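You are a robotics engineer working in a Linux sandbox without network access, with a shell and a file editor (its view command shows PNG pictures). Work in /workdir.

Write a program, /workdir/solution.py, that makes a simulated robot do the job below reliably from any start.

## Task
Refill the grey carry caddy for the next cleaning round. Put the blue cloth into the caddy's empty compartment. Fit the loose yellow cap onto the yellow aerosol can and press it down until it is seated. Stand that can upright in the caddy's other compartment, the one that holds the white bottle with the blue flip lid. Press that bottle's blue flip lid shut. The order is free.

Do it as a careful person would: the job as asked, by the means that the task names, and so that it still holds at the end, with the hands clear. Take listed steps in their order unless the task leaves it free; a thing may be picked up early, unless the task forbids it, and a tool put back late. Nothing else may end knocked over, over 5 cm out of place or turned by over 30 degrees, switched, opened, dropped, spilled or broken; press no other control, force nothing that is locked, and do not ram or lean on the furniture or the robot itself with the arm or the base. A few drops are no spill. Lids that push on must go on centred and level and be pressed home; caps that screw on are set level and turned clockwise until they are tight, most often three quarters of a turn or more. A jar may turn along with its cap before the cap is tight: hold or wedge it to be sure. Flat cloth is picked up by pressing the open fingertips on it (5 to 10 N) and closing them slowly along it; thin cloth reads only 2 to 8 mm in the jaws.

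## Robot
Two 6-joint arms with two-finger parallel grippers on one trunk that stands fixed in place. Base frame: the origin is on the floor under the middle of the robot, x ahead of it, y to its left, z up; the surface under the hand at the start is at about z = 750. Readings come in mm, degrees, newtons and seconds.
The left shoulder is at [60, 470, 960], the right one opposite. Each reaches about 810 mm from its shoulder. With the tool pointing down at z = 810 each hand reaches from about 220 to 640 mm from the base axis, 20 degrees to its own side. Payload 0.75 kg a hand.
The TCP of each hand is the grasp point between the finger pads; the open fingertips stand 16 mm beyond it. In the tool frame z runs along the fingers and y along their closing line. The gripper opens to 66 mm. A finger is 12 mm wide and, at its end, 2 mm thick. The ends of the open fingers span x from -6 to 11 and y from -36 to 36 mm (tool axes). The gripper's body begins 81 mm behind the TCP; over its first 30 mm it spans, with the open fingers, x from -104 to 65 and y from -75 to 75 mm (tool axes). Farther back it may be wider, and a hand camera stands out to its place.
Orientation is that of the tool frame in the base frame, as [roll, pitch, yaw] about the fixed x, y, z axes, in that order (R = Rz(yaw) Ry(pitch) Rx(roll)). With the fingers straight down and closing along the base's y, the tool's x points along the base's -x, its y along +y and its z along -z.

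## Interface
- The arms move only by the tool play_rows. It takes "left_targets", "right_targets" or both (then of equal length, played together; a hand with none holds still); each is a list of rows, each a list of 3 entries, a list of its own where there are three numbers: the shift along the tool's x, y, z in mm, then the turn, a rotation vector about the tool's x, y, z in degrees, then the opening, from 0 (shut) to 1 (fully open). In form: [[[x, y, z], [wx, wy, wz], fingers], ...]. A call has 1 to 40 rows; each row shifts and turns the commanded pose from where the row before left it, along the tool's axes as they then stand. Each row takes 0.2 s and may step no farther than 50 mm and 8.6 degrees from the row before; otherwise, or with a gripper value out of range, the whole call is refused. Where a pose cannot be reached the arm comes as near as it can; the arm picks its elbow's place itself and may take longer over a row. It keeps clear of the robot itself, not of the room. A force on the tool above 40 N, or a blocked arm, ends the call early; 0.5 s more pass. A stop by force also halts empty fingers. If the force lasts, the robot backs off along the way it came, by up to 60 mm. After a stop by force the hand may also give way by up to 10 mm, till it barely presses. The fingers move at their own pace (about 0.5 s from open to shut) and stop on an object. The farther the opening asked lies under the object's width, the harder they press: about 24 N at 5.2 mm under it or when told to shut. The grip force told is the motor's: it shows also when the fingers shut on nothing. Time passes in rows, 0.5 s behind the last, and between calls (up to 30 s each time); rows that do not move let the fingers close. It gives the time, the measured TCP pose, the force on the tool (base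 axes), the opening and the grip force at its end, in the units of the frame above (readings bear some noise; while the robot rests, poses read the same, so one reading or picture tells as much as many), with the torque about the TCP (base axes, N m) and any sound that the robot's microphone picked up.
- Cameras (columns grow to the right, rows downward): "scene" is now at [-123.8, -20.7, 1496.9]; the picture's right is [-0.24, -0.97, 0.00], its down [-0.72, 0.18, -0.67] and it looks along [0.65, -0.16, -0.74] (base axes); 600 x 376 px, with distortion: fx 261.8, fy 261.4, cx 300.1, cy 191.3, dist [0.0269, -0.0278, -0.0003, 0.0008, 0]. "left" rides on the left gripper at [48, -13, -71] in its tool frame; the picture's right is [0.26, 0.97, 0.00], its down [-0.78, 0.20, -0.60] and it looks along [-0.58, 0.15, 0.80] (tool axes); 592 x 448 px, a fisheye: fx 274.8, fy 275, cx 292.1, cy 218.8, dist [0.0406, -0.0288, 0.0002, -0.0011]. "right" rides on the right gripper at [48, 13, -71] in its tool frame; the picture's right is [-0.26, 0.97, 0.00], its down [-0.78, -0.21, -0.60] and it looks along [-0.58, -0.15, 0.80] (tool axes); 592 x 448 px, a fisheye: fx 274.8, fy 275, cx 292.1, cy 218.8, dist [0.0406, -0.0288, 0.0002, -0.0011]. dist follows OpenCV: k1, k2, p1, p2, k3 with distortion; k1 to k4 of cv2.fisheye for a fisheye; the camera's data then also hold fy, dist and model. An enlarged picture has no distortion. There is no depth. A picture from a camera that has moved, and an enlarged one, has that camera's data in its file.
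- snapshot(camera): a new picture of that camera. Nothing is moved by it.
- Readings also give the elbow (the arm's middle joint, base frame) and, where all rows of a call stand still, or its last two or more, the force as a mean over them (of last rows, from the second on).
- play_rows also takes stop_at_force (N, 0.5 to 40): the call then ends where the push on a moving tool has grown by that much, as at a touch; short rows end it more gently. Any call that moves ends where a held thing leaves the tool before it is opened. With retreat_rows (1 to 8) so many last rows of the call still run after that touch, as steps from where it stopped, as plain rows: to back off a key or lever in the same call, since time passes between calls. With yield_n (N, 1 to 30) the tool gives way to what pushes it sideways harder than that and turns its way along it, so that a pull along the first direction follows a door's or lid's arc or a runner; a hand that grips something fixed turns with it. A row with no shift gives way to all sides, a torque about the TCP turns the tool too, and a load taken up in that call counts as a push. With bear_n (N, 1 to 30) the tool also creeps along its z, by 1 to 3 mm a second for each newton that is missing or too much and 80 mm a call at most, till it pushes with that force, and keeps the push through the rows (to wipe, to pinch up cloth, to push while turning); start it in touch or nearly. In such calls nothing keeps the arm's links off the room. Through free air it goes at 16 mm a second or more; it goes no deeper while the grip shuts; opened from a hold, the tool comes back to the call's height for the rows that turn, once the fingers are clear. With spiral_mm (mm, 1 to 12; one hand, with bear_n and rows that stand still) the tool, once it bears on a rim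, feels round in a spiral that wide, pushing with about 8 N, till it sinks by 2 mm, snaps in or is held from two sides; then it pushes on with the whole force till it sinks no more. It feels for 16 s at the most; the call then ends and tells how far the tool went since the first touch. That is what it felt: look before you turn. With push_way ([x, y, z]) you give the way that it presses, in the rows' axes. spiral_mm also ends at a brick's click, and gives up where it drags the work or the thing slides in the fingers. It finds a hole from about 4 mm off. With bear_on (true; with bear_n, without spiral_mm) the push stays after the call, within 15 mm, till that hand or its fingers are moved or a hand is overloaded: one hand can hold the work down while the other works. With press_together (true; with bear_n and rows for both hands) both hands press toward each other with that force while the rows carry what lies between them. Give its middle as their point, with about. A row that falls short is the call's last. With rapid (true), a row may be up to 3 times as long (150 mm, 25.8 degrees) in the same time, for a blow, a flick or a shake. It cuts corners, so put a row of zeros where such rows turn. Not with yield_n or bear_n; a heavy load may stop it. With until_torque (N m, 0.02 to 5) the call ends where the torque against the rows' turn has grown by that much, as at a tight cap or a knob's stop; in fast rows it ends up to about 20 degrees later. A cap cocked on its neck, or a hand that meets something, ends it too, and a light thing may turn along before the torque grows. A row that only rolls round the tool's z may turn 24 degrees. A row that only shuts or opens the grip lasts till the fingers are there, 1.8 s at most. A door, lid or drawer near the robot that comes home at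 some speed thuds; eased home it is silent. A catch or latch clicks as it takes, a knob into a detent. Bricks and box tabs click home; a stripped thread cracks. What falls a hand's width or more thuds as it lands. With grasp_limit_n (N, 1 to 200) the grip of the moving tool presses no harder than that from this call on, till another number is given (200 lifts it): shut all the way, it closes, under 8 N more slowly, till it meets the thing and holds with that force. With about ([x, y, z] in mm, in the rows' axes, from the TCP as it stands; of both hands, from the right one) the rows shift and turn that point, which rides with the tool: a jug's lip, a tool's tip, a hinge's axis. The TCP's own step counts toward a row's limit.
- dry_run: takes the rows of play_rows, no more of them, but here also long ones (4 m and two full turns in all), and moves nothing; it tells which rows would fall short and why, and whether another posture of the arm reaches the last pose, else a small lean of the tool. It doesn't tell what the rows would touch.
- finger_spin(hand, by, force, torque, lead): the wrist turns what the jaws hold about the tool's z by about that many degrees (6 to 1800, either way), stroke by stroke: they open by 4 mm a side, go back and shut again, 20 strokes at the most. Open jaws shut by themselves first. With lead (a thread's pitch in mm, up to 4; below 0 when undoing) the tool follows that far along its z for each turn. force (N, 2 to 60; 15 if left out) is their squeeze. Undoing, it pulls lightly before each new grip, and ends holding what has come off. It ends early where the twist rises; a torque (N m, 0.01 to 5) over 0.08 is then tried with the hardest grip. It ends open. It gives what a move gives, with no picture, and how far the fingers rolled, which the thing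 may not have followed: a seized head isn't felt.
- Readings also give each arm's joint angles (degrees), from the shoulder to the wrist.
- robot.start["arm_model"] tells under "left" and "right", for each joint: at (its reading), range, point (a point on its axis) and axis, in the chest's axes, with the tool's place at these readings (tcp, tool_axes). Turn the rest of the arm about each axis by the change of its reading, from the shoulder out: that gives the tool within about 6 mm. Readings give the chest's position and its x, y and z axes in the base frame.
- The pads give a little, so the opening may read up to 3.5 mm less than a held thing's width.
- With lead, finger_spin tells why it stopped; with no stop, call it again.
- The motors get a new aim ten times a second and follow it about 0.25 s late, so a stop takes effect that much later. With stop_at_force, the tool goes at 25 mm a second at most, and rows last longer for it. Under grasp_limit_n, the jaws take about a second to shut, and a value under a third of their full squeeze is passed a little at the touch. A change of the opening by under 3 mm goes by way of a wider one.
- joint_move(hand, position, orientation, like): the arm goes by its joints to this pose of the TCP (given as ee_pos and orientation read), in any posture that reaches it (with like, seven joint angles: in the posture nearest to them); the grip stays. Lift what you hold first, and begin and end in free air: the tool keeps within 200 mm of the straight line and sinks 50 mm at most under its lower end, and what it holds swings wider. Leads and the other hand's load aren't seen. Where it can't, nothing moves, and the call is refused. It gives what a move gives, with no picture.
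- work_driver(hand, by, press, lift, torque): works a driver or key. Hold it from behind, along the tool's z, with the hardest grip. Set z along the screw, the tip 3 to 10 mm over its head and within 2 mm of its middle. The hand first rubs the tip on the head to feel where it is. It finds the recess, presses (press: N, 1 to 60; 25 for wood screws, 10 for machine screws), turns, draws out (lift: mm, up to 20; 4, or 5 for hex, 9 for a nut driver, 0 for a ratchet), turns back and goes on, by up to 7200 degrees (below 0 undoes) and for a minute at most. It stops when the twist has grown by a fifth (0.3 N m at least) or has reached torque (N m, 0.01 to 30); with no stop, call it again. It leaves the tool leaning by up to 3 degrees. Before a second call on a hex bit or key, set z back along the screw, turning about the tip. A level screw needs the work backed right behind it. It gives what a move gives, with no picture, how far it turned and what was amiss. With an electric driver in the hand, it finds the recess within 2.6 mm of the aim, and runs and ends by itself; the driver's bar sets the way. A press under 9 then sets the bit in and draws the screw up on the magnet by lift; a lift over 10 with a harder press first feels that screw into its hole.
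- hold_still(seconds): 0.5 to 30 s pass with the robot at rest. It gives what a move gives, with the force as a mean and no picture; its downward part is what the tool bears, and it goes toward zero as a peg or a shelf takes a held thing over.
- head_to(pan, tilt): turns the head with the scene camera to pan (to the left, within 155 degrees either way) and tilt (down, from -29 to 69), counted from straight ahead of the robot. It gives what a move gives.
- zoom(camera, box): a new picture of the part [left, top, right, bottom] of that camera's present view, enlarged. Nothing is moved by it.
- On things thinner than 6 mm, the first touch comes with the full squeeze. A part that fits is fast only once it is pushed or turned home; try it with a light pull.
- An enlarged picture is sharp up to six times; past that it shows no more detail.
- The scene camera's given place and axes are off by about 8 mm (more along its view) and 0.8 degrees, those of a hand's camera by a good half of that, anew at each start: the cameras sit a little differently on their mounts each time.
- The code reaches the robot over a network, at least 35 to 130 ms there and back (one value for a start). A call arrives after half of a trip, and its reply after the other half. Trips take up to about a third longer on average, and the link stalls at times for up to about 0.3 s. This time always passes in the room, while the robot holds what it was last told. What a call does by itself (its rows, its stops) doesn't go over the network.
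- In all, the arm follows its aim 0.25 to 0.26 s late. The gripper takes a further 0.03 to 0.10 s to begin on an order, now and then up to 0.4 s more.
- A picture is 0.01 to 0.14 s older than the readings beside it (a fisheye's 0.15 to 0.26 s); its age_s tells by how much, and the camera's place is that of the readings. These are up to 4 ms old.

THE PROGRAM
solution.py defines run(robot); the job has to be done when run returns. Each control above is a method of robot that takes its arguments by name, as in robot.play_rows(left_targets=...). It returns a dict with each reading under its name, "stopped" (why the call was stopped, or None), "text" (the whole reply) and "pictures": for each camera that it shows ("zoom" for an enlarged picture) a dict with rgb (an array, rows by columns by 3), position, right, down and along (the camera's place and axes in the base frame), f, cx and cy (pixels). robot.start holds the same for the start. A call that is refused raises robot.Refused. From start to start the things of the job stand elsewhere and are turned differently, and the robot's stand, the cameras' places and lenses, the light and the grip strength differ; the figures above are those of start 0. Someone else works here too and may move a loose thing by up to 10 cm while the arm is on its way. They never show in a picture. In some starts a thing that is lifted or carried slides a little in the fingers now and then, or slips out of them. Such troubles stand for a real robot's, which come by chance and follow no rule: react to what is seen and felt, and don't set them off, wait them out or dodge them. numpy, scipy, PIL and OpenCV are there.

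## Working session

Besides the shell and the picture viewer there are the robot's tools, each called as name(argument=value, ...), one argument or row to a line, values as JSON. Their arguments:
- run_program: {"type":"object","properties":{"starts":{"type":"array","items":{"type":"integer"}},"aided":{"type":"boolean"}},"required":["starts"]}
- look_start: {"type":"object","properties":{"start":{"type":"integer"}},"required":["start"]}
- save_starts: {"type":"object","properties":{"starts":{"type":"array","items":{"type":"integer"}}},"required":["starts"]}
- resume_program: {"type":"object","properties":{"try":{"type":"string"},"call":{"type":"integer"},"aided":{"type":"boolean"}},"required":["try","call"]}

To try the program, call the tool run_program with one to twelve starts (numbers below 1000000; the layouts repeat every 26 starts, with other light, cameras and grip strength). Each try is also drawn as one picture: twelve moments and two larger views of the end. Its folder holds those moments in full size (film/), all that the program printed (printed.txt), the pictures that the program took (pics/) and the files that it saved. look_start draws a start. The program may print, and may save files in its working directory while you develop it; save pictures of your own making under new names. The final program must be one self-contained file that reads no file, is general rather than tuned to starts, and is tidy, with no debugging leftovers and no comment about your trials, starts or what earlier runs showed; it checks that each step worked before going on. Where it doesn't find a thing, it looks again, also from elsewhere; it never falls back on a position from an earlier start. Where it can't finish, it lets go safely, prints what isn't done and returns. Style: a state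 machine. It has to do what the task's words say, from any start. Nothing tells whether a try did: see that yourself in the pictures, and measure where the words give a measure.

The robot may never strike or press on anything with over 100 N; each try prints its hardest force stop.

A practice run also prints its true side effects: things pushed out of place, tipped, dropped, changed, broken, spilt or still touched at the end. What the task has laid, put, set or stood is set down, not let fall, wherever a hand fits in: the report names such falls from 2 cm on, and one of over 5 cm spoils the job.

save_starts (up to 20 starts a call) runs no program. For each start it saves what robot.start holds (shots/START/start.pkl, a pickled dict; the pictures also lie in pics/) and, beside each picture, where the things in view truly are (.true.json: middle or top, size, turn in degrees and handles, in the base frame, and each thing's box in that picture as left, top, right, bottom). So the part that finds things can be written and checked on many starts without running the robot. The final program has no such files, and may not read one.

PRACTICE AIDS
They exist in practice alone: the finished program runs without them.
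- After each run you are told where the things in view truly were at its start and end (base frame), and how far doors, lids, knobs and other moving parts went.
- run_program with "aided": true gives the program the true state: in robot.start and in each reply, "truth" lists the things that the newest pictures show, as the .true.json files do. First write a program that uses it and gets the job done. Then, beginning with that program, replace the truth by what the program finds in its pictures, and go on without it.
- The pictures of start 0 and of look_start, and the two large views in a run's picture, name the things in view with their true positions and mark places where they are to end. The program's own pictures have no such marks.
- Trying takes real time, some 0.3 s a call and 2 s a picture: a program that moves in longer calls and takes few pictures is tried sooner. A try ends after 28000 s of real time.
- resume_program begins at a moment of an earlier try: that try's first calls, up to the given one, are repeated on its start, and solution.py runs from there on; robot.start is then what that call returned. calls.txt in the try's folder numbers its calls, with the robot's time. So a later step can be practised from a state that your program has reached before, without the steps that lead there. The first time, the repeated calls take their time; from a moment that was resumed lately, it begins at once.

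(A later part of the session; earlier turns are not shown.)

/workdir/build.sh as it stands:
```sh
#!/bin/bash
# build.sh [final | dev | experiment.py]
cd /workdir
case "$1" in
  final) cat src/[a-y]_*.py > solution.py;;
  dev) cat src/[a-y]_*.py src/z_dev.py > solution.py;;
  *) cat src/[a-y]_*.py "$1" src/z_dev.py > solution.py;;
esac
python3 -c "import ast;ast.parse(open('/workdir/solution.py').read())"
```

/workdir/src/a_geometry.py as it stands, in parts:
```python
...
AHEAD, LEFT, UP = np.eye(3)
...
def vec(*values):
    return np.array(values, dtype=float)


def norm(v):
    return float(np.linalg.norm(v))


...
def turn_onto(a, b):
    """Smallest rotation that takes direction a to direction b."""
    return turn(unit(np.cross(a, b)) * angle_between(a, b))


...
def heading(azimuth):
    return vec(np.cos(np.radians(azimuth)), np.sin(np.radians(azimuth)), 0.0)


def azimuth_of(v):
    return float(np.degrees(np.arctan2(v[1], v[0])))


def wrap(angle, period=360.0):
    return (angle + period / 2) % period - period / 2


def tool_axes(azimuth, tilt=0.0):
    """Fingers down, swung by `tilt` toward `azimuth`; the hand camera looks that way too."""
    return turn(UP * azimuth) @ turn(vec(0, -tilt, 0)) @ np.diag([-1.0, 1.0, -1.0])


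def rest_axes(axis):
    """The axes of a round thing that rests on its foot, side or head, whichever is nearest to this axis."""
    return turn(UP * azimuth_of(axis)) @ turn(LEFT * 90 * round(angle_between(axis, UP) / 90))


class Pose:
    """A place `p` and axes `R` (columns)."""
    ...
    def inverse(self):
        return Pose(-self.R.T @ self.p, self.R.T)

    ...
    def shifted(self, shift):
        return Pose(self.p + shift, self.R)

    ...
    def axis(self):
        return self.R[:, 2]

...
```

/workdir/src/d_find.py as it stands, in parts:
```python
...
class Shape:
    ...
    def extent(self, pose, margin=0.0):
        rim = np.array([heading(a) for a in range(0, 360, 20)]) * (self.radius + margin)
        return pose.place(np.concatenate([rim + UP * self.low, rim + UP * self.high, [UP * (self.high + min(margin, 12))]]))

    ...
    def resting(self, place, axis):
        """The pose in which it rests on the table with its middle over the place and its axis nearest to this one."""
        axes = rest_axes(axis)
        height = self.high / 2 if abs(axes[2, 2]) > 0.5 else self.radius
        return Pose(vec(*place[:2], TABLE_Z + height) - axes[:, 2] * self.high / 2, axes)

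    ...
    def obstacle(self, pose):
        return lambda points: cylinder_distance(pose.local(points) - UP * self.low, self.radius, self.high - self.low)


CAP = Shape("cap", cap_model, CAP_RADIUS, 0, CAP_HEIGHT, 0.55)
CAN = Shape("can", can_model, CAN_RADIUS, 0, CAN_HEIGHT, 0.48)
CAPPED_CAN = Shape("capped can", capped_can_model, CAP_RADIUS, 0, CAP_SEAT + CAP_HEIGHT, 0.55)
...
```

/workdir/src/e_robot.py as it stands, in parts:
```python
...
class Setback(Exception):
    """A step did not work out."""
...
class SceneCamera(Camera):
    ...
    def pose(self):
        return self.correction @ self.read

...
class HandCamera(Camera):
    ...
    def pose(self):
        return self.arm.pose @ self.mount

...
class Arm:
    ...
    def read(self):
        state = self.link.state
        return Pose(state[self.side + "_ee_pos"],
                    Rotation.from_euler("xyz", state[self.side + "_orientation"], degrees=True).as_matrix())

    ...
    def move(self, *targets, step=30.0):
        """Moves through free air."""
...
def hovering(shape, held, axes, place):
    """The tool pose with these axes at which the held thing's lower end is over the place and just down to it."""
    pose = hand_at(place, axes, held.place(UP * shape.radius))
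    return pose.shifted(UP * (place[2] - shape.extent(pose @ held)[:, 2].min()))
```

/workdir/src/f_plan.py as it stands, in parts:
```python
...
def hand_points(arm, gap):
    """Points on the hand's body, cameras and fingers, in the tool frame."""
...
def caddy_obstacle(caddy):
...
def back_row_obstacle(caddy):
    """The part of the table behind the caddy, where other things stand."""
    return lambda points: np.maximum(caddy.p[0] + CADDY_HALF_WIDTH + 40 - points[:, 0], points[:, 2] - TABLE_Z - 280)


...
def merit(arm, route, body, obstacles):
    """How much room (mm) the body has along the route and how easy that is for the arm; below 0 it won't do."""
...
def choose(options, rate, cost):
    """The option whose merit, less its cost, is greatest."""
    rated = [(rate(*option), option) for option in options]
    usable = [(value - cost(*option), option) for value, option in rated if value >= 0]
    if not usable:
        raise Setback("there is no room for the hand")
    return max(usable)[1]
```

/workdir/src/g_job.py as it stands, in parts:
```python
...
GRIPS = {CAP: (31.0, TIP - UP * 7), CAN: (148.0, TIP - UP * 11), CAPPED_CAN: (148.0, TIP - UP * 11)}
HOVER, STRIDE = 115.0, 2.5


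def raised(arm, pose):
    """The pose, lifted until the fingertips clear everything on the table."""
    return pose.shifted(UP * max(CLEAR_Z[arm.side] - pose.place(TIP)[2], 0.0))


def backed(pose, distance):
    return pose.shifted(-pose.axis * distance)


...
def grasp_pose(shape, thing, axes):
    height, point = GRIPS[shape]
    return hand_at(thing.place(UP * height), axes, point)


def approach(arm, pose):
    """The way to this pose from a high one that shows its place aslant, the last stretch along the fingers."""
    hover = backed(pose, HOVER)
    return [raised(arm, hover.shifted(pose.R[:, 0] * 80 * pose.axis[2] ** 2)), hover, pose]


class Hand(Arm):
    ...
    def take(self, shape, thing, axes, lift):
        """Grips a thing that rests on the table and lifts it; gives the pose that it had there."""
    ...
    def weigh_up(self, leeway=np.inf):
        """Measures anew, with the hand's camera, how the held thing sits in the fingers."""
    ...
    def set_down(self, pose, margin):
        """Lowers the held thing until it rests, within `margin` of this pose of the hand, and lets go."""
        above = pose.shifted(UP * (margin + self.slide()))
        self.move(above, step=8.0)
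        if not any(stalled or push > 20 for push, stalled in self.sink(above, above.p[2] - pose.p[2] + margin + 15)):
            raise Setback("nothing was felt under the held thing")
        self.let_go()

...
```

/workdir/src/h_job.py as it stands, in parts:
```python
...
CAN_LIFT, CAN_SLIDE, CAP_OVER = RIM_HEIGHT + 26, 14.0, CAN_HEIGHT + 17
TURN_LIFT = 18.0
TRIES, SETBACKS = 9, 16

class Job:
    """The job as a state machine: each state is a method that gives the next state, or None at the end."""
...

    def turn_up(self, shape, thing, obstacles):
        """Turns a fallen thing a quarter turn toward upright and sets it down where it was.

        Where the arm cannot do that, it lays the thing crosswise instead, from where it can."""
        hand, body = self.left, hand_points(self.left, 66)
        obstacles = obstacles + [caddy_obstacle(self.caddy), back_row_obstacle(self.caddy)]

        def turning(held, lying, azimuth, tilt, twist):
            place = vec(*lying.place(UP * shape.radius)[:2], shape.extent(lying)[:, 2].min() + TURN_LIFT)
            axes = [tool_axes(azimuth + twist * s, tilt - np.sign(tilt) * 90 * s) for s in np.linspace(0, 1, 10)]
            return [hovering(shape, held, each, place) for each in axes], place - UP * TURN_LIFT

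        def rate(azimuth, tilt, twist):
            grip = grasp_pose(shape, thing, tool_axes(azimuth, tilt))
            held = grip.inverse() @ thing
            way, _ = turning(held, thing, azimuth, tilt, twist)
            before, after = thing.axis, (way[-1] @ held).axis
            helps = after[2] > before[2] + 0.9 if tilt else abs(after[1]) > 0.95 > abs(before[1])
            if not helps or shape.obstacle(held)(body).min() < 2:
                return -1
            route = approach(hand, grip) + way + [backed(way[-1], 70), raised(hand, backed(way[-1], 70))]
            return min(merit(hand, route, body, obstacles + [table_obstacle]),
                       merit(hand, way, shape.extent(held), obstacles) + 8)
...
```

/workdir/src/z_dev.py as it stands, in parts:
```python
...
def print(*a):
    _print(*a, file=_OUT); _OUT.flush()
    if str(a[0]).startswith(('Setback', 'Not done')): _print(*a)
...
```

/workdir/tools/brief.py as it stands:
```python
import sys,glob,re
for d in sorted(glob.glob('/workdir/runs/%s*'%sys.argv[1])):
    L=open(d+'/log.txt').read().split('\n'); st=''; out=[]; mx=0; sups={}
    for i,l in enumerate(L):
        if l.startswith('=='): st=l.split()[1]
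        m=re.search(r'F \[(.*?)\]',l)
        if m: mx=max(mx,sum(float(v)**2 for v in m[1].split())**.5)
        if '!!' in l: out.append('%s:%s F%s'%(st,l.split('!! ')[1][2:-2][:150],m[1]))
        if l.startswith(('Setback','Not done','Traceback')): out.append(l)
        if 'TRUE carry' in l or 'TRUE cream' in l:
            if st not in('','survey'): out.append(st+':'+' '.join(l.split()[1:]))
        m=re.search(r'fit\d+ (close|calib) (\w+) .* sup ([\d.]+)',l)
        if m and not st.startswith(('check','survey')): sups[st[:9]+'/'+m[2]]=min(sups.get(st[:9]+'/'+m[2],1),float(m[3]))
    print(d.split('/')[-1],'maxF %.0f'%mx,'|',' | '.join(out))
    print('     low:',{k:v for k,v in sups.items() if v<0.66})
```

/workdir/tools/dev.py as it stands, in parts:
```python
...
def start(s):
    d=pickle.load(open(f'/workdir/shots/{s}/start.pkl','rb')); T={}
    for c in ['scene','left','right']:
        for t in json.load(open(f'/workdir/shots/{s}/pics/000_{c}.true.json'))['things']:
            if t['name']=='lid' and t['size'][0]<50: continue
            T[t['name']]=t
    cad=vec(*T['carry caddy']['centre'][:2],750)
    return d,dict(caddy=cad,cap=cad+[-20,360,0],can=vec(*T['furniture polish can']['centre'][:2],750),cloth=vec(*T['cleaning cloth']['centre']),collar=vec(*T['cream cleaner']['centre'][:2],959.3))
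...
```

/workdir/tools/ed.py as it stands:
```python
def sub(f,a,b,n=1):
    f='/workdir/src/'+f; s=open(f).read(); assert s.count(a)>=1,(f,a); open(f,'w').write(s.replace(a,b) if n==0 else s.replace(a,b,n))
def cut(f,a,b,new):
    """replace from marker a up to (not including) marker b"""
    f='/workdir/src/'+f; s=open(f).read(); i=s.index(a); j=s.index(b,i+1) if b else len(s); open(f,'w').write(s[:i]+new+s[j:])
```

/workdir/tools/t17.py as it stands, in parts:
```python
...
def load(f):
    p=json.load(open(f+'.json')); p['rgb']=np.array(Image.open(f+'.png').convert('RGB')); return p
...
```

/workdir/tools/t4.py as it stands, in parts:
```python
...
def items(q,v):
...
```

run_program(
  starts=[61,58,55,49],
  aided=true,
)

```text
start 61: the program ran to its end; ended at 204 s after 164 calls; force stops 0; side effects: none; picture: runs/028_start61/film.png
truly, at the start (base frame, mm): cleaning cloth middle [370.0, -502.0, 753.0], its own corners [[233.0, -382.0, 753.0], [250.0, -638.0, 753.0], [507.0, -622.0, 754.0], [490.0, -365.0, 755.0]], 100% lying open; caddy top [381.0, -140.0, 755.0], turned -90.0 degrees; furniture polish can middle [251.0, 243.0, 847.0], turned -81.0 degrees; cream cleaner flip lid middle [532.0, -251.0, 977.0], turned to 120.0 degrees (shut 0.0, open 150.0); carry caddy middle [440.0, -140.0, 856.0], turned -90.0 degrees; cream cleaner middle [498.0, -250.0, 857.0], turned -90.0 degrees
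truly, at the end (base frame, mm): cleaning cloth middle [379.0, -129.0, 789.0], its own corners [[356.0, -244.0, 757.0], [408.0, -154.0, 760.0], [399.0, -128.0, 758.0], [345.0, -120.0, 757.0]], 23% lying open; caddy top [382.0, -140.0, 755.0], turned -90.0 degrees; furniture polish can middle [512.0, -20.0, 853.0], turned -63.0 degrees; cream cleaner flip lid middle [498.0, -252.0, 965.0], turned to -0.0 degrees (shut 0.0, open 150.0)
truly, parts that move: cream cleaner flip lid turns from 0 (shut) to 150 (open) degrees: 120 at the start, -0 to 120 on the way, -0 at the end; spray bottle trigger turns from 0 (shut) to 20 (open) degrees: -0 at the start, -0 to -0 on the way, -0 at the end

start 58: the program ran to its end; ended at 213 s after 172 calls; force stops 0; side effects: none; picture: runs/028_start58/film.png
truly, at the start (base frame, mm): cleaning cloth middle [370.0, -502.0, 753.0], its own corners [[233.0, -382.0, 753.0], [250.0, -638.0, 753.0], [507.0, -622.0, 754.0], [490.0, -365.0, 755.0]], 100% lying open; caddy top [381.0, -140.0, 755.0], turned -90.0 degrees; furniture polish can middle [300.0, 248.0, 847.0], turned 119.0 degrees; cream cleaner flip lid middle [532.0, -251.0, 977.0], turned to 120.0 degrees (shut 0.0, open 150.0); cream cleaner middle [498.0, -250.0, 857.0], turned -90.0 degrees; carry caddy middle [440.0, -140.0, 856.0], turned -90.0 degrees; lid middle [420.0, 220.0, 776.0], turned -90.0 degrees
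truly, at the end (base frame, mm): cleaning cloth middle [384.0, -166.0, 787.0], its own corners [[358.0, -197.0, 757.0], [393.0, -229.0, 758.0], [425.0, -89.0, 809.0], [394.0, -129.0, 757.0]], 21% lying open; furniture polish can middle [510.0, -24.0, 853.0], turned 132.0 degrees; cream cleaner flip lid middle [498.0, -251.0, 964.0], turned to -0.0 degrees (shut 0.0, open 150.0)
truly, parts that move: cream cleaner flip lid turns from 0 (shut) to 150 (open) degrees: 120 at the start, -0 to 120 on the way, -0 at the end; spray bottle trigger turns from 0 (shut) to 20 (open) degrees: -0 at the start, -0 to -0 on the way, -0 at the end

start 55: the program ran to its end; ended at 212 s after 169 calls; force stops 0; side effects: none; picture: runs/028_start55/film.png
truly, at the start (base frame, mm): cleaning cloth middle [370.0, -502.0, 753.0], its own corners [[232.0, -382.0, 753.0], [249.0, -638.0, 753.0], [507.0, -622.0, 754.0], [490.0, -365.0, 755.0]], 100% lying open; caddy top [381.0, -140.0, 755.0], turned -90.0 degrees; furniture polish can middle [226.0, 166.0, 847.0], turned 71.0 degrees; cream cleaner flip lid middle [532.0, -251.0, 977.0], turned to 120.0 degrees (shut 0.0, open 150.0); cream cleaner middle [498.0, -250.0, 857.0], turned -90.0 degrees; carry caddy middle [440.0, -140.0, 856.0], turned -90.0 degrees
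truly, at the end (base frame, mm): cleaning cloth middle [367.0, -145.0, 785.0], its own corners [[341.0, -218.0, 757.0], [388.0, -218.0, 757.0], [406.0, -153.0, 759.0], [323.0, -47.0, 839.0]], 20% lying open; caddy top [382.0, -140.0, 755.0], turned -90.0 degrees; furniture polish can middle [505.0, -25.0, 852.0], turned 98.0 degrees; cream cleaner flip lid middle [498.0, -251.0, 965.0], turned to -0.0 degrees (shut 0.0, open 150.0)
truly, parts that move: cream cleaner flip lid turns from 0 (shut) to 150 (open) degrees: 120 at the start, -0 to 120 on the way, -0 at the end; spray bottle trigger turns from 0 (shut) to 20 (open) degrees: -0 at the start, -0 to -0 on the way, -0 at the end

start 49: the program ran to its end; ended at 229 s after 176 calls; force stops 0; side effects: none; picture: runs/028_start49/film.png
truly, at the start (base frame, mm): cleaning cloth middle [370.0, -402.0, 753.0], its own corners [[232.0, -282.0, 753.0], [249.0, -538.0, 753.0], [507.0, -522.0, 754.0], [490.0, -265.0, 755.0]], 100% lying open; caddy top [381.0, -40.0, 755.0], turned -90.0 degrees; furniture polish can middle [246.0, 210.0, 847.0], turned -27.0 degrees; cream cleaner flip lid middle [532.0, -151.0, 977.0], turned to 120.0 degrees (shut 0.0, open 150.0); cream cleaner middle [498.0, -150.0, 857.0], turned -90.0 degrees; carry caddy middle [440.0, -40.0, 856.0], turned -90.0 degrees; lid middle [420.0, 320.0, 776.0], turned -90.0 degrees
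truly, at the end (base frame, mm): cleaning cloth middle [378.0, -99.0, 792.0], its own corners [[357.0, -199.0, 757.0], [417.0, -137.0, 757.0], [409.0, -117.0, 759.0], [353.0, -56.0, 758.0]], 20% lying open; furniture polish can middle [511.0, 76.0, 852.0], turned -21.0 degrees; cream cleaner flip lid middle [498.0, -151.0, 965.0], turned to -0.0 degrees (shut 0.0, open 150.0)
truly, parts that move: cream cleaner flip lid turns from 0 (shut) to 150 (open) degrees: 120 at the start, -0 to 120 on the way, -0 at the end; spray bottle trigger turns from 0 (shut) to 20 (open) degrees: -0 at the start, -0 to -0 on the way, -0 at the end
```

```bash
cd /workdir && cp -r src bak/src_028 && python3 tools/brief.py 028; grep -h "weigh slide" runs/028*/log.txt | cut -c1-40 | tr '\n' ';'
cat > exp9.py <<'EOF'
def run(robot):
    """only the can's part"""
    J = Job(robot)
    J.parts = {k: v for k, v in J.parts.items() if 'can' in k.split()}
    J.undone = set(J.parts)
    J.run()
EOF
./build.sh exp9.py
```

```text
028_start49 maxF 26 | shut_lid:cream cleaner [ 498. -150. 857.] tilt 0 | shut_lid:heard: click F0 0 6 | fit_cap:heard: snap F 0 -2 19
     low: {'pick_can/capped_can': 0.5, 'stand_can/capped_can': 0.54, 'stand_can/seated_cap': 0.64}
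028_start55 maxF 30 | shut_lid:cream cleaner [ 498. -250. 857.] tilt 0 | shut_lid:carry caddy [ 440. -140. 856.] tilt 0 | shut_lid:heard: click F-1 -1  5 | fit_cap:heard: snap F 0  0 16
     low: {'pick_can/capped_can': 0.57, 'stand_can/capped_can': 0.55}
028_start58 maxF 24 | shut_lid:cream cleaner [ 498. -250. 857.] tilt 0 | shut_lid:heard: click F3 0 6 | pick_cloth:stopped in row 11 (right hand): the held thing left the tool; the commanded pose is now the measured one F2 0 2 | fit_cap:heard: snap F 1 -1 15
     low: {'pick_cap/fingers': 0.44, 'fit_cap/can': 0.64, 'pick_can/capped_can': 0.47, 'stand_can/capped_can': 0.48}
028_start61 maxF 29 | shut_lid:cream cleaner [ 498. -250. 857.] tilt 0 | shut_lid:carry caddy [ 440. -140. 856.] tilt 0 | shut_lid:heard: click F4 0 7 | fit_cap:heard: snap F 0 -1 22
     low: {'pick_can/capped_can': 0.57, 'stand_can/capped_can': 0.36}
      weigh slide 2.0 0.97 0.92 0.95;      weigh slide 2.1 0.89 0.90 0.89;      weigh slide 2.2 0.89 0.90 0.89;      weigh slide 2.1 0.92 0.90 0.92;      weigh slide 2.0 0.90 0.89 0.89;      weigh slide 3.9 0.50;      weigh slide 4.4 0.54;      weigh slide 4.9 0.56;      weigh slide 4.0 0.59;      weigh slide 0.0 0.87 0.94 0.92;      weigh slide 0.0 0.85 0.85 0.85;      weigh slide 0.0 0.89 0.87 0.87;      weigh slide 0.0 0.87 0.85 0.82;      weigh slide 0.0 0.85 0.89 0.84;      weigh slide 0.0 0.57;      weigh slide 0.0 0.57;      weigh slide 0.0 0.55;      weigh slide 6.0 0.59;      weigh slide 0.0 0.90 0.85 0.92;      weigh slide 0.0 0.83 0.83 0.79;      weigh slide 0.0 0.85 0.85 0.78;      weigh slide 0.0 0.80 0.77 0.82;      weigh slide 0.0 0.82 0.85 0.77;      weigh slide 0.0 0.58;      weigh slide 0.0 0.56;      weigh slide 0.0 0.48;      weigh slide 0.0 0.62;      weigh slide 0.0 0.91 0.92 0.91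;      weigh slide 0.0 0.81 0.89 0.89;      weigh slide 0.0 0.91 0.86 0.91;      weigh slide 0.0 0.87 0.86 0.86;      weigh slide 0.0 0.86 0.89 0.83;      weigh slide 0.0 0.69;      weigh slide 0.0 0.69;      weigh slide 0.0 0.67;      weigh slide 0.0 0.69;
```

resume_program(
  try="023_start0",
  call=35,
  aided=true,
)

```text
start 0: the program ran to its end; ended at 232 s after 153 calls; force stops 0; side effects: none; picture: runs/029_start0/film.png
truly, at the start (base frame, mm): cleaning cloth middle [320.0, -452.0, 753.0], its own corners [[183.0, -332.0, 753.0], [200.0, -588.0, 753.0], [457.0, -572.0, 754.0], [440.0, -315.0, 755.0]], 100% lying open; caddy top [332.0, -90.0, 755.0], turned -90.0 degrees; furniture polish can middle [360.0, 166.0, 847.0], turned 116.0 degrees; cream cleaner flip lid middle [482.0, -201.0, 977.0], turned to 120.0 degrees (shut 0.0, open 150.0); cream cleaner middle [449.0, -201.0, 857.0], turned -90.0 degrees; carry caddy middle [390.0, -90.0, 856.0], turned -90.0 degrees; lid middle [370.0, 270.0, 776.0], turned -90.0 degrees
truly, at the end (base frame, mm): cleaning cloth middle [320.0, -452.0, 753.0], its own corners [[183.0, -332.0, 753.0], [200.0, -588.0, 753.0], [457.0, -572.0, 754.0], [440.0, -315.0, 755.0]], 100% lying open; caddy top [332.0, -90.0, 755.0], turned -90.0 degrees; furniture polish can middle [360.0, 166.0, 847.0], turned 116.0 degrees; cream cleaner flip lid middle [482.0, -201.0, 977.0], turned to 120.0 degrees (shut 0.0, open 150.0); lid middle [295.0, 296.0, 779.0], turned 2.0 degrees
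truly, parts that move: cream cleaner flip lid turns from 0 (shut) to 150 (open) degrees: 120 at the start, 120 to 120 on the way, 120 at the end
Setback in right_cap: the cap is now 16 mm from where it was seen.
Setback in right_cap: there is no room for the hand.
Setback in right_cap: there is no room for the hand.
Setback in right_cap: there is no room for the hand.
Setback in right_cap: there is no room for the hand.
Setback in right_cap: there is no room for the hand.
Setback in right_cap: there is no room for the hand.
Setback in right_cap: there is no room for the hand.
Not done: the can does not stand capped in the caddy.
```

```bash
cd /workdir && cut -c1-190 runs/029_start0/log.txt | head -90; grep -n -B3 -A3 "sup 0.36" runs/028_start61/log.txt | cut -c1-200
```

```text
== survey 38s
         TRUE cleaning cloth [ 320. -452.  753.] tilt 0
         TRUE furniture polish can [360. 166. 847.] tilt 0
         TRUE lid [297. 295. 779.] tilt 90
      fit0 wide caddy [388.6 -78.3 741.8] tilt [ 0.1 -0.1  0.2] sup 0.72 vis 1.00 moved [0. 0. 0.]
      fit1 close caddy [387.8 -78.  742.9] tilt [ 0.4 -0.5  0.7] sup 0.82 vis 1.00 moved [-0.8  0.3  1.1]
== check_can 40s
      fit2 wide capped_can [342.3 172.5 750. ] tilt [-0.  -0.1 -0. ] sup 0.42 vis 1.00 moved [0. 0. 0.]
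      fit3 close capped_can [342.6 172.6 749.3] tilt [ 0.1 -0.7  0. ] sup 0.46 vis 1.00 moved [ 0.3  0.1 -0.7]
      fit4 wide can [342.1 172.6 749.1] tilt [ 0.  -0.2 -0. ] sup 0.74 vis 1.00 moved [0. 0. 0.]
      fit5 close can [343.8 172.8 748. ] tilt [-0.  -0.6 -0. ] sup 0.66 vis 1.00 moved [ 1.7  0.2 -1.1]
      fit6 wide cap [282.1 293.7 750.1] tilt [0. 0. 0.] sup 0.19 vis 1.00 moved [0. 0. 0.]
      fit7 wide cap [302.  297.9 777.1] tilt [-125.7    3.6  125.5] sup 0.60 vis 1.00 moved [0. 0. 0.]
      fit8 close cap [302.6 299.  775.9] tilt [-126.3    2.6  125.9] sup 0.77 vis 1.00 moved [ 0.6  1.1 -1.2]
      fit9 wide cap [302.4 298.6 776.4] tilt [-125.9    3.3  125.6] sup 0.88 vis 1.00 moved [0. 0. 0.]
      fit10 close cap [302.8 299.1 775.5] tilt [-126.2    2.8  125.8] sup 0.81 vis 1.00 moved [ 0.5  0.5 -1. ]
   -> right_cap {'caddy': array([373.4, -83.6, 750. ]), 'top': None, 'can': array([342.8, 172.8, 750. ]), 'cap': array([302.8, 299.1, 778.5])} None
== right_cap 40s
   chose [357.5   0.   90. ] merit 41.9
   #13 56s l10 [197.6, 307.2, 1018.7] [179   0 178] F [3 1 8] g 66.0  
      fit11 calib fingers [ 2.1  1.8 -7.9] tilt [-0.4  0.   0.4] sup 0.80 vis 0.93 moved [0.1 0.8 0.1]
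      fit12 wide cap [338.8 289.2 777.1] tilt [ 126.6  -12.7 -126.8] sup 0.81 vis 1.00 moved [0. 0. 0.]
      fit13 close cap [337.5 289.4 780.4] tilt [ 128.   -13.1 -125.6] sup 0.89 vis 1.00 moved [-1.3  0.2  3.3]
         TRUE carry caddy [390. -90. 856.] tilt 0
   #18 61s l12 [304.0, 295.0, 901.2] [180   1 178] F [-12   7   0] g 66.0  
      fit14 wide cap [327.9 292.7 777.6] tilt [-131.3   14.2  122. ] sup 0.75 vis 1.00 moved [0. 0. 0.]
      fit15 close cap [327.2 292.6 779.9] tilt [-131.4   15.3  120.8] sup 0.67 vis 1.00 moved [-0.7 -0.   2.3]
      fit16 close cap [328.5 293.1 774.3] tilt [-127.5   15.7  124.1] sup 0.60 vis 1.00 moved [-7.1  1.5 -4.2]
Setback in right_cap: the cap is now 16 mm from where it was seen.
== recover 61s
== survey 61s
   #22 64s l3 [304.3, 292.5, 901.2] [-180    6  177] F [13 -8 -1] g 66.0  
   #23 66s l7 [303.0, 291.4, 1018.0] [-180    6  178] F [  0   0 -10] g 66.0  
   #24 68s l10 [278.6, 499.1, 1133.6] [-180    1  180] F [  1  -1 -10] g 66.0  
      fit17 close caddy [373.4 -83.6 750.1] tilt [ 0.  -0.   0.7] sup 0.82 vis 1.00 moved [-0.   0.1  0.1]
== check_can 68s
      fit18 wide capped_can [342.  172.5 750.2] tilt [0. 0. 0.] sup 0.45 vis 1.00 moved [0. 0. 0.]
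      fit19 close capped_can [342.8 172.6 749. ] tilt [ 0.1 -0.7  0. ] sup 0.45 vis 1.00 moved [ 0.8  0.1 -1.2]
      fit20 wide can [342.  172.4 749.1] tilt [-0.1 -0.2 -0. ] sup 0.74 vis 1.00 moved [0. 0. 0.]
      fit21 close can [343.7 172.7 748. ] tilt [-0.  -0.6  0. ] sup 0.66 vis 1.00 moved [ 1.7  0.3 -1. ]
      fit22 wide cap [281.6 308.6 749.6] tilt [ 0. -0.  0.] sup 0.18 vis 1.00 moved [0. 0. 0.]
      fit23 wide cap [302.1 297.8 777. ] tilt [-125.4    4.2  125.3] sup 0.68 vis 1.00 moved [0. 0. 0.]
      fit24 close cap [302.7 299.  775.7] tilt [-126.1    2.8  125.8] sup 0.77 vis 1.00 moved [ 0.5  1.2 -1.3]
      fit25 wide cap [302.6 298.9 776.1] tilt [-126.     3.   125.8] sup 0.86 vis 1.00 moved [0. 0. 0.]
      fit26 close cap [303.1 299.7 774.9] tilt [-126.4    2.2  126.2] sup 0.78 vis 1.00 moved [ 0.6  0.7 -1.1]
   -> right_cap {'caddy': array([373.4, -83.6, 750. ]), 'top': None, 'can': array([342.7, 172.8, 750. ]), 'cap': array([303.1, 299.7, 778.5])} None
== right_cap 68s
   chose [358.1   0.   90. ] merit 41.9
   #35 85s l10 [196.2, 307.4, 1020.9] [179   0 178] F [ 2 -1  8] g 66.0  
      fit27 wide cap [338.1 288.8 777.4] tilt [-125.8    5.   124.2] sup 0.81 vis 1.00 moved [0. 0. 0.]
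      fit28 close cap [337.3 289.3 781.1] tilt [-126.8    5.5  122.7] sup 0.89 vis 1.00 moved [-0.7  0.5  3.7]
   #38 90s l12 [301.5, 293.2, 899.6] [180   2 178] F [-11   7  -1] g 66.0  
      fit29 wide cap [327.4 292.2 776.6] tilt [-127.9    8.9  118.6] sup 0.65 vis 1.00 moved [0. 0. 0.]
      fit30 close cap [326.7 292.5 779.7] tilt [-130.3    7.2  117.9] sup 0.60 vis 1.00 moved [-0.7  0.3  3.1]
      fit31 close cap [324.9 292.7 776.8] tilt [-122.9    7.1  124.7] sup 0.62 vis 1.00 moved [ 6.9 -0.8  0.4]
   #42 92s l6 [299.9, 297.2, 829.9] [-180    1  178] F [ 2 -3  7] g 66.0  
   #43 93s l2 [298.9, 296.8, 826.8] [-180    1  178] F [3 0 8] g 66.0  
      fit32 wide cap [323.5 289.4 777. ] tilt [-123.9    7.2  123.8] sup 0.79 vis 1.00 moved [0. 0. 0.]
      fit33 close cap [323.6 289.3 777.1] tilt [-123.7    7.6  123.7] sup 0.77 vis 1.00 moved [ 0.  -0.1  0.1]
   #46 96s l6 [295.8, 294.6, 787.1] [180   1 178] F [ 5 -2  8] g 66.0  
      fit34 close cap [322.4 287.6 777.2] tilt [-124.     6.9  124. ] sup 0.92 vis 0.95 moved [-1.1 -1.7  0.1]
   #48 97s l2 [294.0, 292.4, 784.7] [-180    0  178] F [-9  8  6] g 66.0  
   #49 99s l2 [295.3, 291.7, 784.5] [-180    1  178] F [-9  7  4] g 56.9  
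   #50 100s l1 [295.5, 291.6, 784.6] [-180    1  178] F [-9  7  5] g 56.9  
         TRUE lid [296. 294. 794.] tilt 90
   #51 101s l3 [295.0, 292.1, 800.1] [-180    1  178] F [ -2   1 -12] g 56.9  
         TRUE lid [294. 296. 798.] tilt 90
   #52 107s l29 [293.9, 292.2, 803.5] [-179    0  -92] F [11 -7 -8] g 56.9  
      fit35 close cap [298.5 319.5 797.1] tilt [ 75.7  66.5 -74.5] sup 0.83 vis 0.84 moved [0.4 0.4 0.7]
      weigh slide 0.0 0.83 0.83 0.79
   #54 109s l2 [295.1, 291.1, 803.2] [-179   -1  -92] F [10 -8 -7] g 56.9  
         TRUE lid [294. 296. 794.] tilt 89
   #55 110s l2 [293.5, 292.4, 800.0] [-179   -1  -92] F [ 3 -3  6] g 56.9  
   #56 111s l2 [293.6, 292.5, 798.5] [-179   -1  -92] F [ 4 -2  7] g 56.9  
         TRUE lid [294. 296. 790.] tilt 89
   #57 112s l2 [293.8, 292.2, 795.8] [-179   -1  -92] F [ 3 -3  8] g 56.9  
   #58 113s l2 [293.6, 292.3, 793.9] [-179   -1  -92] F [ 3 -2  7] g 56.9  
         TRUE lid [294. 296. 785.] tilt 89
   #59 114s l2 [293.7, 292.4, 791.0] [-179   -1  -92] F [ 2 -1  7] g 56.9  
   #60 115s l2 [293.8, 292.3, 788.5] [-179   -1  -92] F [ 3 -2  7] g 56.7  
         TRUE lid [294. 296. 780.] tilt 89
   #61 116s l2 [293.9, 292.1, 786.3] [-179   -1  -92] F [ 3 -4  7] g 56.7  
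         TRUE lid [295. 296. 778.] tilt 90
   #62 117s l2 [294.2, 292.8, 784.0] [-179   -1  -92] F [0 1 9] g 56.7  
   #63 118s l2 [294.4, 292.6, 783.0] [-179   -1  -92] F [ 3  0 14] g 55.9  
   #64 119s l2 [294.4, 292.7, 782.9] [-179   -1  -92] F [ 2 -3  5] g 55.9  
   #65 119s l1 [294.4, 292.8, 782.9] [-179   -1  -92] F [ 2 -4  6] g 55.9  
   #66 121s l3 [294.0, 293.1, 782.7] [-179   -1  -92] F [ 4 -3  2] g 66.0  
== survey 121s
   #67 123s l7 [292.9, 294.6, 851.4] [-179   -1  -92] F [ -2   0 -12] g 66.0  
167-== check_lid 143s
168-      fit48 wide flip_top [ 491.4 -248.5  959.6] tilt [-0.  -0.1  0.2] sup 0.91 vis 1.00 moved [0. 0. 0.]
169-      fit49 wide flip_top [ 502.6 -253.2  959.2] tilt [-0.  -0.   0.2] sup 0.34 vis 1.00 moved [0. 0. 0.]
170:      fit50 wide flip_top [ 503.2 -253.4  958.8] tilt [-0.  -0.   0.2] sup 0.36 vis 1.00 moved [0. 0. 0.]
171-   -> None {'caddy': array([ 431.9, -137.6,  750. ]), 'top': array([ 490.2, -248.2,  960.5]), 'can': array([251.8, 239.3, 747.3]), 'cap': array([414.2, 223.4, 750. ])} 0
172-== check_cloth 143s
173-      cloth in 788 out 0  
--
215-      fit64 wide capped_can [476.2 105.8 897.4] tilt [   0.4    2.6 -122.4] sup 0.71 vis 1.00 moved [0. 0. 0.]
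216-      fit65 close capped_can [476.1 105.7 897.4] tilt [   0.4    2.6 -122.4] sup 0.67 vis 1.00 moved [-0.  -0.1  0. ]
217-      fit66 close capped_can [487.3 107.9 891.1] tilt [   0.5    2.8 -122.4] sup 0.64 vis 1.00 moved [-8.3 -1.4 -4.2]
218:      fit67 close capped_can [481.5 107.5 866.6] tilt [   0.3    2.4 -122.5] sup 0.36 vis 1.00 moved [11.9  1.9 -5.1]
219-         TRUE furniture polish can [518.  92. 984.] tilt 1
220-         TRUE lid [ 520.   91. 1077.] tilt 1
221-   #139 176s l3 [517.3, 90.9, 1036.9] [-175   69   94] F [-20   7  -5] g 55.9  
--
258-== check_lid 203s
259-      fit74 wide flip_top [ 491.7 -249.3  959.4] tilt [-0.  -0.1 -0. ] sup 0.91 vis 1.00 moved [0. 0. 0.]
260-      fit75 wide flip_top [ 503.3 -254.1  958.8] tilt [-0. -0. -0.] sup 0.34 vis 1.00 moved [0. 0. 0.]
261:      fit76 wide flip_top [ 503.3 -254.1  958.7] tilt [-0. -0. -0.] sup 0.36 vis 1.00 moved [0. 0. 0.]
262-   -> None {'caddy': array([ 432.4, -138.3,  750. ]), 'top': array([ 490.3, -249. ,  960.5]), 'can': array([244.5, 246. , 750. ]), 'cap': array([414.2, 223.4, 750. ])} 0
263-== check_cloth 203s
264-      cloth in 803 out 0  
```

View /workdir/runs/029_start0/film.png

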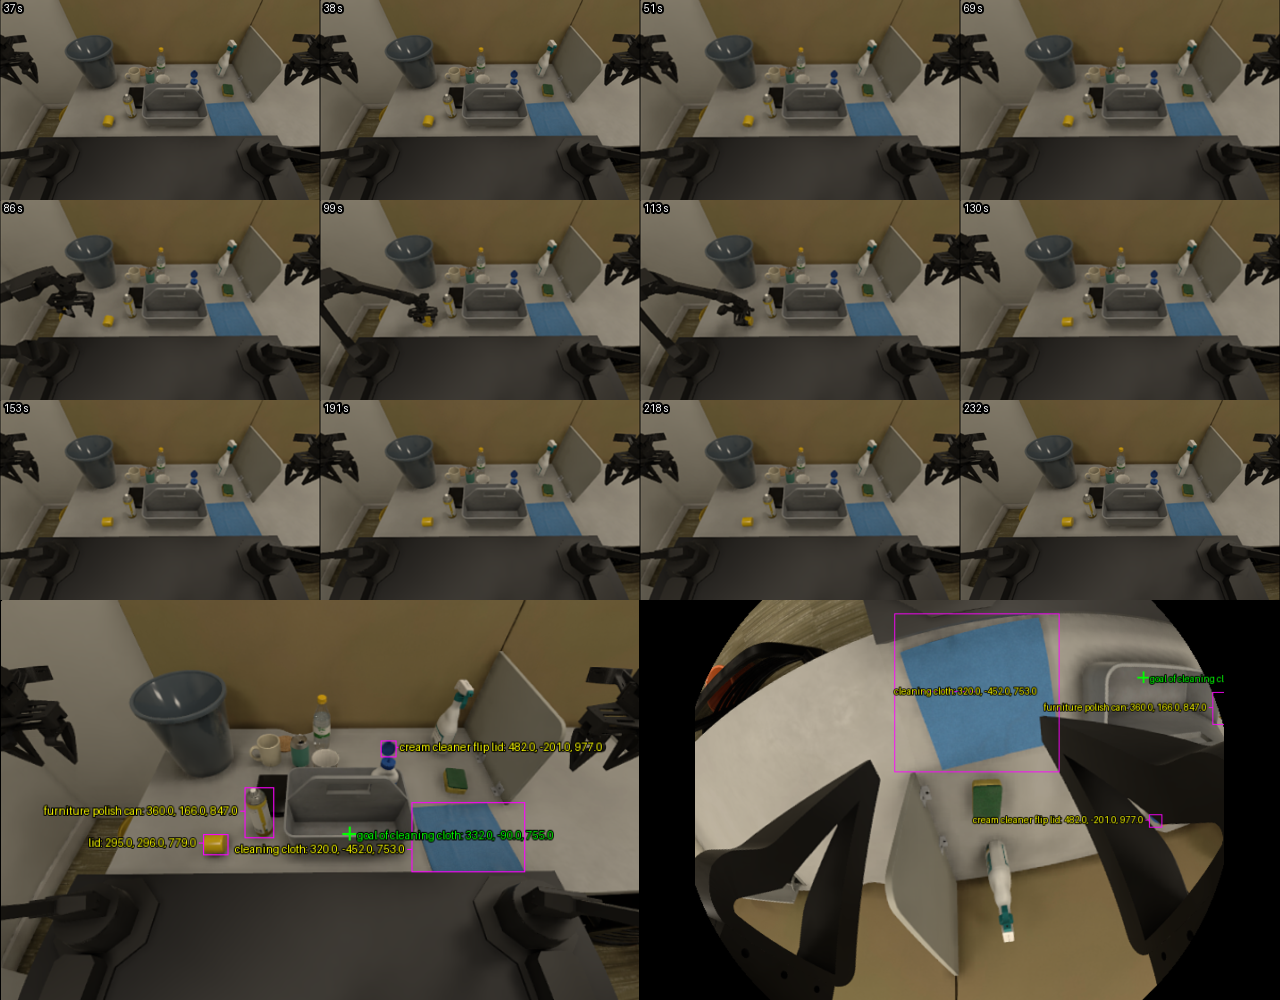

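```bash
cd /workdir && cat tools/t19.py; sed -n 208,226p runs/028_start61/log.txt | cut -c1-200; python3 - <<'EOF'
import json
for s in (0,3,7):
    for t in json.load(open(f'/workdir/shots/{s}/pics/000_scene.true.json'))['things']:
        print(s,t['name'],t.get('centre'),t.get('size'))
EOF
```

```text
# offline planner check for fallen things
exec(open('/workdir/tools/dev.py').read())
class Done(Exception): pass
d,T=start(0)
class Rb: start=d
_choose=choose
J=Job(Rb())
def choose(o,r,c):
    x=_choose(o,r,c); raise Done('%s m%.0f'%(np.round(x).astype(int),r(*x)))
J.caddy=Pose((415,-90,750))
for shape,name in ((CAP,'cap'),(CAPPED_CAN,'can')):
  for place in ((260,260),(380,230),(420,340)):
    out=[];t=time.time()
    for ax in [heading(a) for a in range(0,360,45)]+([-UP] if shape is CAP else []):
        try: J.turn_up(shape,shape.resting(place,ax),[])
        except Done as e: out.append(str(e))
        except Setback: out.append('FAIL')
    print(name,place,' | '.join(out),'%.0fs'%(time.time()-t),flush=True)
      fit62 close caddy [ 432.  -137.6  750. ] tilt [ 0.1 -0.   0.2] sup 0.69 vis 1.00 moved [0. 0. 0.]
      plan_can tilt 69 merit 20.7 (-90, (66, 118))
         TRUE furniture polish can [496. 102. 987.] tilt 3
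         TRUE lid [ 500.   98. 1079.] tilt 3
   #133 173s l17 [496.2, 99.4, 1039.3] [-173   68   96] F [-18   9  -4] g 55.9  
      fit63 close capped_can [489.6  95.2 889.1] tilt [  -2.     1.6 -122.5] sup 0.69 vis 0.72 moved [-4.5 -1.   0.1]
      weigh slide 0.0 0.69
      fit64 wide capped_can [476.2 105.8 897.4] tilt [   0.4    2.6 -122.4] sup 0.71 vis 1.00 moved [0. 0. 0.]
      fit65 close capped_can [476.1 105.7 897.4] tilt [   0.4    2.6 -122.4] sup 0.67 vis 1.00 moved [-0.  -0.1  0. ]
      fit66 close capped_can [487.3 107.9 891.1] tilt [   0.5    2.8 -122.4] sup 0.64 vis 1.00 moved [-8.3 -1.4 -4.2]
      fit67 close capped_can [481.5 107.5 866.6] tilt [   0.3    2.4 -122.5] sup 0.36 vis 1.00 moved [11.9  1.9 -5.1]
         TRUE furniture polish can [518.  92. 984.] tilt 1
         TRUE lid [ 520.   91. 1077.] tilt 1
   #139 176s l3 [517.3, 90.9, 1036.9] [-175   69   94] F [-20   7  -5] g 55.9  
      fit68 close caddy [ 431.9 -137.6  750. ] tilt [ 0.1 -0.   0.2] sup 0.71 vis 1.00 moved [-0.1 -0.   0. ]
         TRUE furniture polish can [516.  -9. 982.] tilt 2
         TRUE lid [ 519.  -10. 1074.] tilt 2
   #141 179s l10 [515.1, -9.9, 1035.2] [-174   70   95] F [-23  17  -5] g 55.9  
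      fit69 close capped_can [510.6 -13.5 883.3] tilt [  -1.7    0.6 -122.4] sup 0.67 vis 0.71 moved [ 1.6  4.1 -1.3]
0 cleaning cloth [320.0, -452.0, 753.0] None
0 caddy None [316.0, 99.0]
0 furniture polish can [360.0, 166.0, 847.0] [57.0, 57.0, 195.0]
0 cream cleaner flip lid [482.0, -201.0, 977.0] None
0 cream cleaner [449.0, -201.0, 857.0] [80.0, 46.0, 205.0]
0 carry caddy [390.0, -90.0, 856.0] [360.0, 260.0, 210.0]
0 lid [370.0, 270.0, 776.0] [57.0, 57.0, 52.0]
3 cleaning cloth [370.0, -502.0, 753.0] None
3 caddy None [316.0, 99.0]
3 furniture polish can [226.0, 166.0, 847.0] [57.0, 57.0, 195.0]
3 cream cleaner flip lid [532.0, -251.0, 977.0] None
3 cream cleaner [498.0, -250.0, 857.0] [80.0, 46.0, 205.0]
3 carry caddy [440.0, -140.0, 856.0] [360.0, 260.0, 210.0]
7 cleaning cloth [320.0, -452.0, 753.0] None
7 caddy None [316.0, 99.0]
7 furniture polish can [282.0, 311.0, 847.0] [57.0, 57.0, 195.0]
7 cream cleaner flip lid [482.0, -201.0, 977.0] None
7 cream cleaner [448.0, -200.0, 857.0] [80.0, 46.0, 205.0]
7 carry caddy [390.0, -90.0, 856.0] [360.0, 260.0, 210.0]
7 lid [370.0, 270.0, 776.0] [57.0, 57.0, 52.0]
7 spare bin bag [508.0, 125.0, 761.0] None
```

```bash
cd /workdir && python3 - <<'EOF'
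import sys; sys.path.insert(0,'tools')
from ed import sub,cut
cut('h_job.py','''    def turn_up(self''','''

def run(robot)''','''    def turn_up(self, shape, thing, obstacles):
        """Turns a fallen thing a quarter turn toward upright, or else lays it where it can be turned next time."""
        hand = self.left
        turner = Turner(hand, shape, obstacles + [caddy_obstacle(self.caddy), back_row_obstacle(self.caddy)])
        azimuth, tilt, *rest = turner.plan(thing)
        lying = hand.take(shape, thing, tool_axes(azimuth, tilt), TURN_LIFT)
        hand.move(*turner.way(hand.held, lying, azimuth, tilt, *rest), step=14.0)
        hand.way_down = [hand.pose, hand.pose.shifted(-UP * TURN_LIFT)]
        hand.weigh_up(CAN_SLIDE)
        thing = hand.pose @ hand.held
        axes = turn_onto(thing.axis, rest_axes(thing.axis)[:, 2]) @ hand.pose.R
        floor = shape.extent(lying)[:, 2].min()
        hand.set_down(hovering(shape, hand.held, axes, vec(*thing.place(UP * shape.radius)[:2], floor)), TURN_LIFT)
        return self.survey
''')
sub('h_job.py','TURN_LIFT = 18.0\n','')
sub('g_job.py','''HOVER, STRIDE = 115.0, 2.5
''','''HOVER, STRIDE, TURN_LIFT = 115.0, 2.5, 18.0
TURNING_PLACES = [(300, 400), (390, 400), (250, 240), (340, 240)]
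''')
s=open('src/g_job.py').read()
s+='''

class Turner:
    """Plans how to turn a fallen thing, just over the table.

    A turn is the hand's azimuth and tilt at the grip, its twist about the upright, and the thing's shift in x and y.
    A tilted hand swings through a quarter turn; one that points straight down leaves the thing lying."""

    def __init__(self, hand, shape, obstacles):
        self.hand, self.shape, self.obstacles, self.body = hand, shape, obstacles, hand_points(hand, 66)

    def way(self, held, lying, azimuth, tilt, twist, x=0.0, y=0.0):
        place = vec(*lying.place(UP * self.shape.radius)[:2], self.shape.extent(lying)[:, 2].min() + TURN_LIFT)
        return [hovering(self.shape, held, tool_axes(azimuth + twist * share, tilt - np.sign(tilt) * 90 * share),
                         place + vec(x, y, 0) * share) for share in np.linspace(0, 1, 10)]

    def rate(self, lying, azimuth, tilt, *rest):
        hand, shape = self.hand, self.shape
        grip = grasp_pose(shape, lying, tool_axes(azimuth, tilt))
        held = grip.inverse() @ lying
        way = self.way(held, lying, azimuth, tilt, *rest)
        after = (way[-1] @ held).shifted(-UP * TURN_LIFT)
        if (tilt and after.axis[2] < lying.axis[2] + 0.9) or shape.obstacle(held)(self.body).min() < 2:
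            return -1
        route = approach(hand, grip) + way + [backed(way[-1], 70), raised(hand, backed(way[-1], 70))]
        value = min(merit(hand, route, self.body, self.obstacles + [table_obstacle]),
                    merit(hand, way, shape.extent(held), self.obstacles) + 8)
        if value < 0 or tilt or any(self.rate(after, *option) > 5 for option in self.quarter_turns(after)):
            return value
        return -1

    @staticmethod
    def quarter_turns(lying):
        azimuths = azimuth_of(lying.axis) + np.arange(0, 360, 30 if lying.axis[2] < -0.5 else 180)
        return [(a, t, w) for w in range(-150, 151, 30) for a in azimuths for t in (-45, -30, -15, 15, 30, 45)]

    def plan(self, lying):
        def rate(*option):
            return self.rate(lying, *option)

        with suppress(Setback):
            return choose(self.quarter_turns(lying), rate, lambda a, t, twist: 0.04 * abs(twist))
        here, azimuth = lying.place(UP * self.shape.radius)[:2], azimuth_of(lying.axis)
        for place in sorted([here] + TURNING_PLACES, key=lambda place: norm(place - here)):
            with suppress(Setback):
                return choose([(azimuth + a, 0, wrap(end - azimuth), *(place - here)) for a in (0, 180) for end in (90, -90)],
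                              rate, lambda a, t, twist, x, y: 0.04 * abs(twist))
        raise Setback(f"there is no room to turn the {self.shape.name} upright")
'''
open('src/g_job.py','w').write(s)
EOF
cat > tools/t19.py <<'EOF'
# offline planner check for fallen things
exec(open('/workdir/tools/dev.py').read())
d,T=start(0)
class Rb: start=d
J=Job(Rb()); caddy=Pose((415,-90,750))
for shape,name in ((CAP,'cap'),(CAPPED_CAN,'can')):
  if name!=sys.argv[1]: continue
  for place,can in (((295,296),(360,166)),((380,230),(282,311)),((420,340),(300,248)),((260,230),(384,250))):
    out=[];t=time.time()
    T=Turner(J.left,shape,[caddy_obstacle(caddy),back_row_obstacle(caddy)]+([CAN.obstacle(Pose((*can,750)))] if shape is CAP else []))
    for ax in [heading(a) for a in range(0,360,45)]+([-UP] if shape is CAP else []):
        try: out.append(str(np.round(T.plan(shape.resting(place,ax))).astype(int).tolist()).replace(' ',''))
        except Setback: out.append('FAIL')
    print(name,place,' '.join(out),'%.0fs'%(time.time()-t),flush=True)
EOF
(OMP_NUM_THREADS=1 timeout 560 python3 tools/t19.py cap & OMP_NUM_THREADS=1 timeout 560 python3 tools/t19.py can; wait)
```

```text
can (295, 296) [180,15,0] [45,-45,0] [90,-45,-60] [315,0,-45,0,0] [180,-15,60] [45,15,60] [90,15,0] [-45,-30,-60] 4s
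can (380, 230) [0,0,90,0,0] [45,-15,-30] [90,-45,-60] [315,15,150] [360,15,90] [45,15,30] [-90,-15,0] [-45,0,135,0,0] 4s
cap (295, 296) [0,-30,-120] [45,-45,0] [90,-45,-30] [315,0,-45,0,0] [360,30,60] [45,30,30] [-90,-15,-30] [-45,0,135,0,0] [60,-45,0] 11s
can (420, 340) [0,0,90,0,0] [225,15,0] [90,-45,-30] [135,-15,-90] [360,15,-150] [-135,-45,60] [-90,-30,0] [-45,0,-45,0,0] 4s
can (260, 230) [180,30,0] [225,30,0] [90,-15,-60] FAIL [360,0,-90,0,0] FAIL [90,15,0] [-45,0,135,46,-46] 5s
cap (380, 230) [0,0,-90,0,0] [45,0,-135,0,0] [90,0,-180,0,0] [315,0,135,0,0] [180,0,90,0,0] [-135,-30,30] [-90,-15,-30] [-45,0,-45,0,0] [60,-45,-30] 15s
cap (420, 340) [0,0,90,0,0] [45,0,45,0,0] [270,45,0] [315,30,150] [180,-15,90] [45,0,45,0,0] [-90,-30,0] [-45,-15,-60] [-90,-30,0] 11s
cap (260, 230) [180,0,90,37,170] [225,0,45,38,168] [90,0,0,40,167] [315,0,-45,42,168] [180,0,90,0,0] [-135,0,45,0,0] [90,30,0] [-45,0,-45,0,0] [90,30,0] 18s
```

```bash
cd /workdir && ./build.sh exp9.py
```

```text
(no output)
```

resume_program(
  try="023_start0",
  call=35,
  aided=true,
)

```text
start 0: the program ran to its end; ended at 300 s after 210 calls; force stops 0; side effects: none; picture: runs/030_start0/film.png
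truly, at the start (base frame, mm): cleaning cloth middle [320.0, -452.0, 753.0], its own corners [[183.0, -332.0, 753.0], [200.0, -588.0, 753.0], [457.0, -572.0, 754.0], [440.0, -315.0, 755.0]], 100% lying open; caddy top [332.0, -90.0, 755.0], turned -90.0 degrees; furniture polish can middle [360.0, 166.0, 847.0], turned 116.0 degrees; cream cleaner flip lid middle [482.0, -201.0, 977.0], turned to 120.0 degrees (shut 0.0, open 150.0); cream cleaner middle [449.0, -201.0, 857.0], turned -90.0 degrees; carry caddy middle [390.0, -90.0, 856.0], turned -90.0 degrees; lid middle [370.0, 270.0, 776.0], turned -90.0 degrees
truly, at the end (base frame, mm): cleaning cloth middle [320.0, -452.0, 753.0], its own corners [[183.0, -332.0, 753.0], [200.0, -588.0, 753.0], [457.0, -572.0, 754.0], [440.0, -315.0, 755.0]], 100% lying open; caddy top [332.0, -90.0, 755.0], turned -90.0 degrees; furniture polish can middle [460.0, 26.0, 852.0], turned 91.0 degrees; cream cleaner flip lid middle [482.0, -201.0, 976.0], turned to 120.1 degrees (shut 0.0, open 150.0)
truly, parts that move: cream cleaner flip lid turns from 0 (shut) to 150 (open) degrees: 120 at the start, 120 to 120.1 on the way, 120.1 at the end
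```

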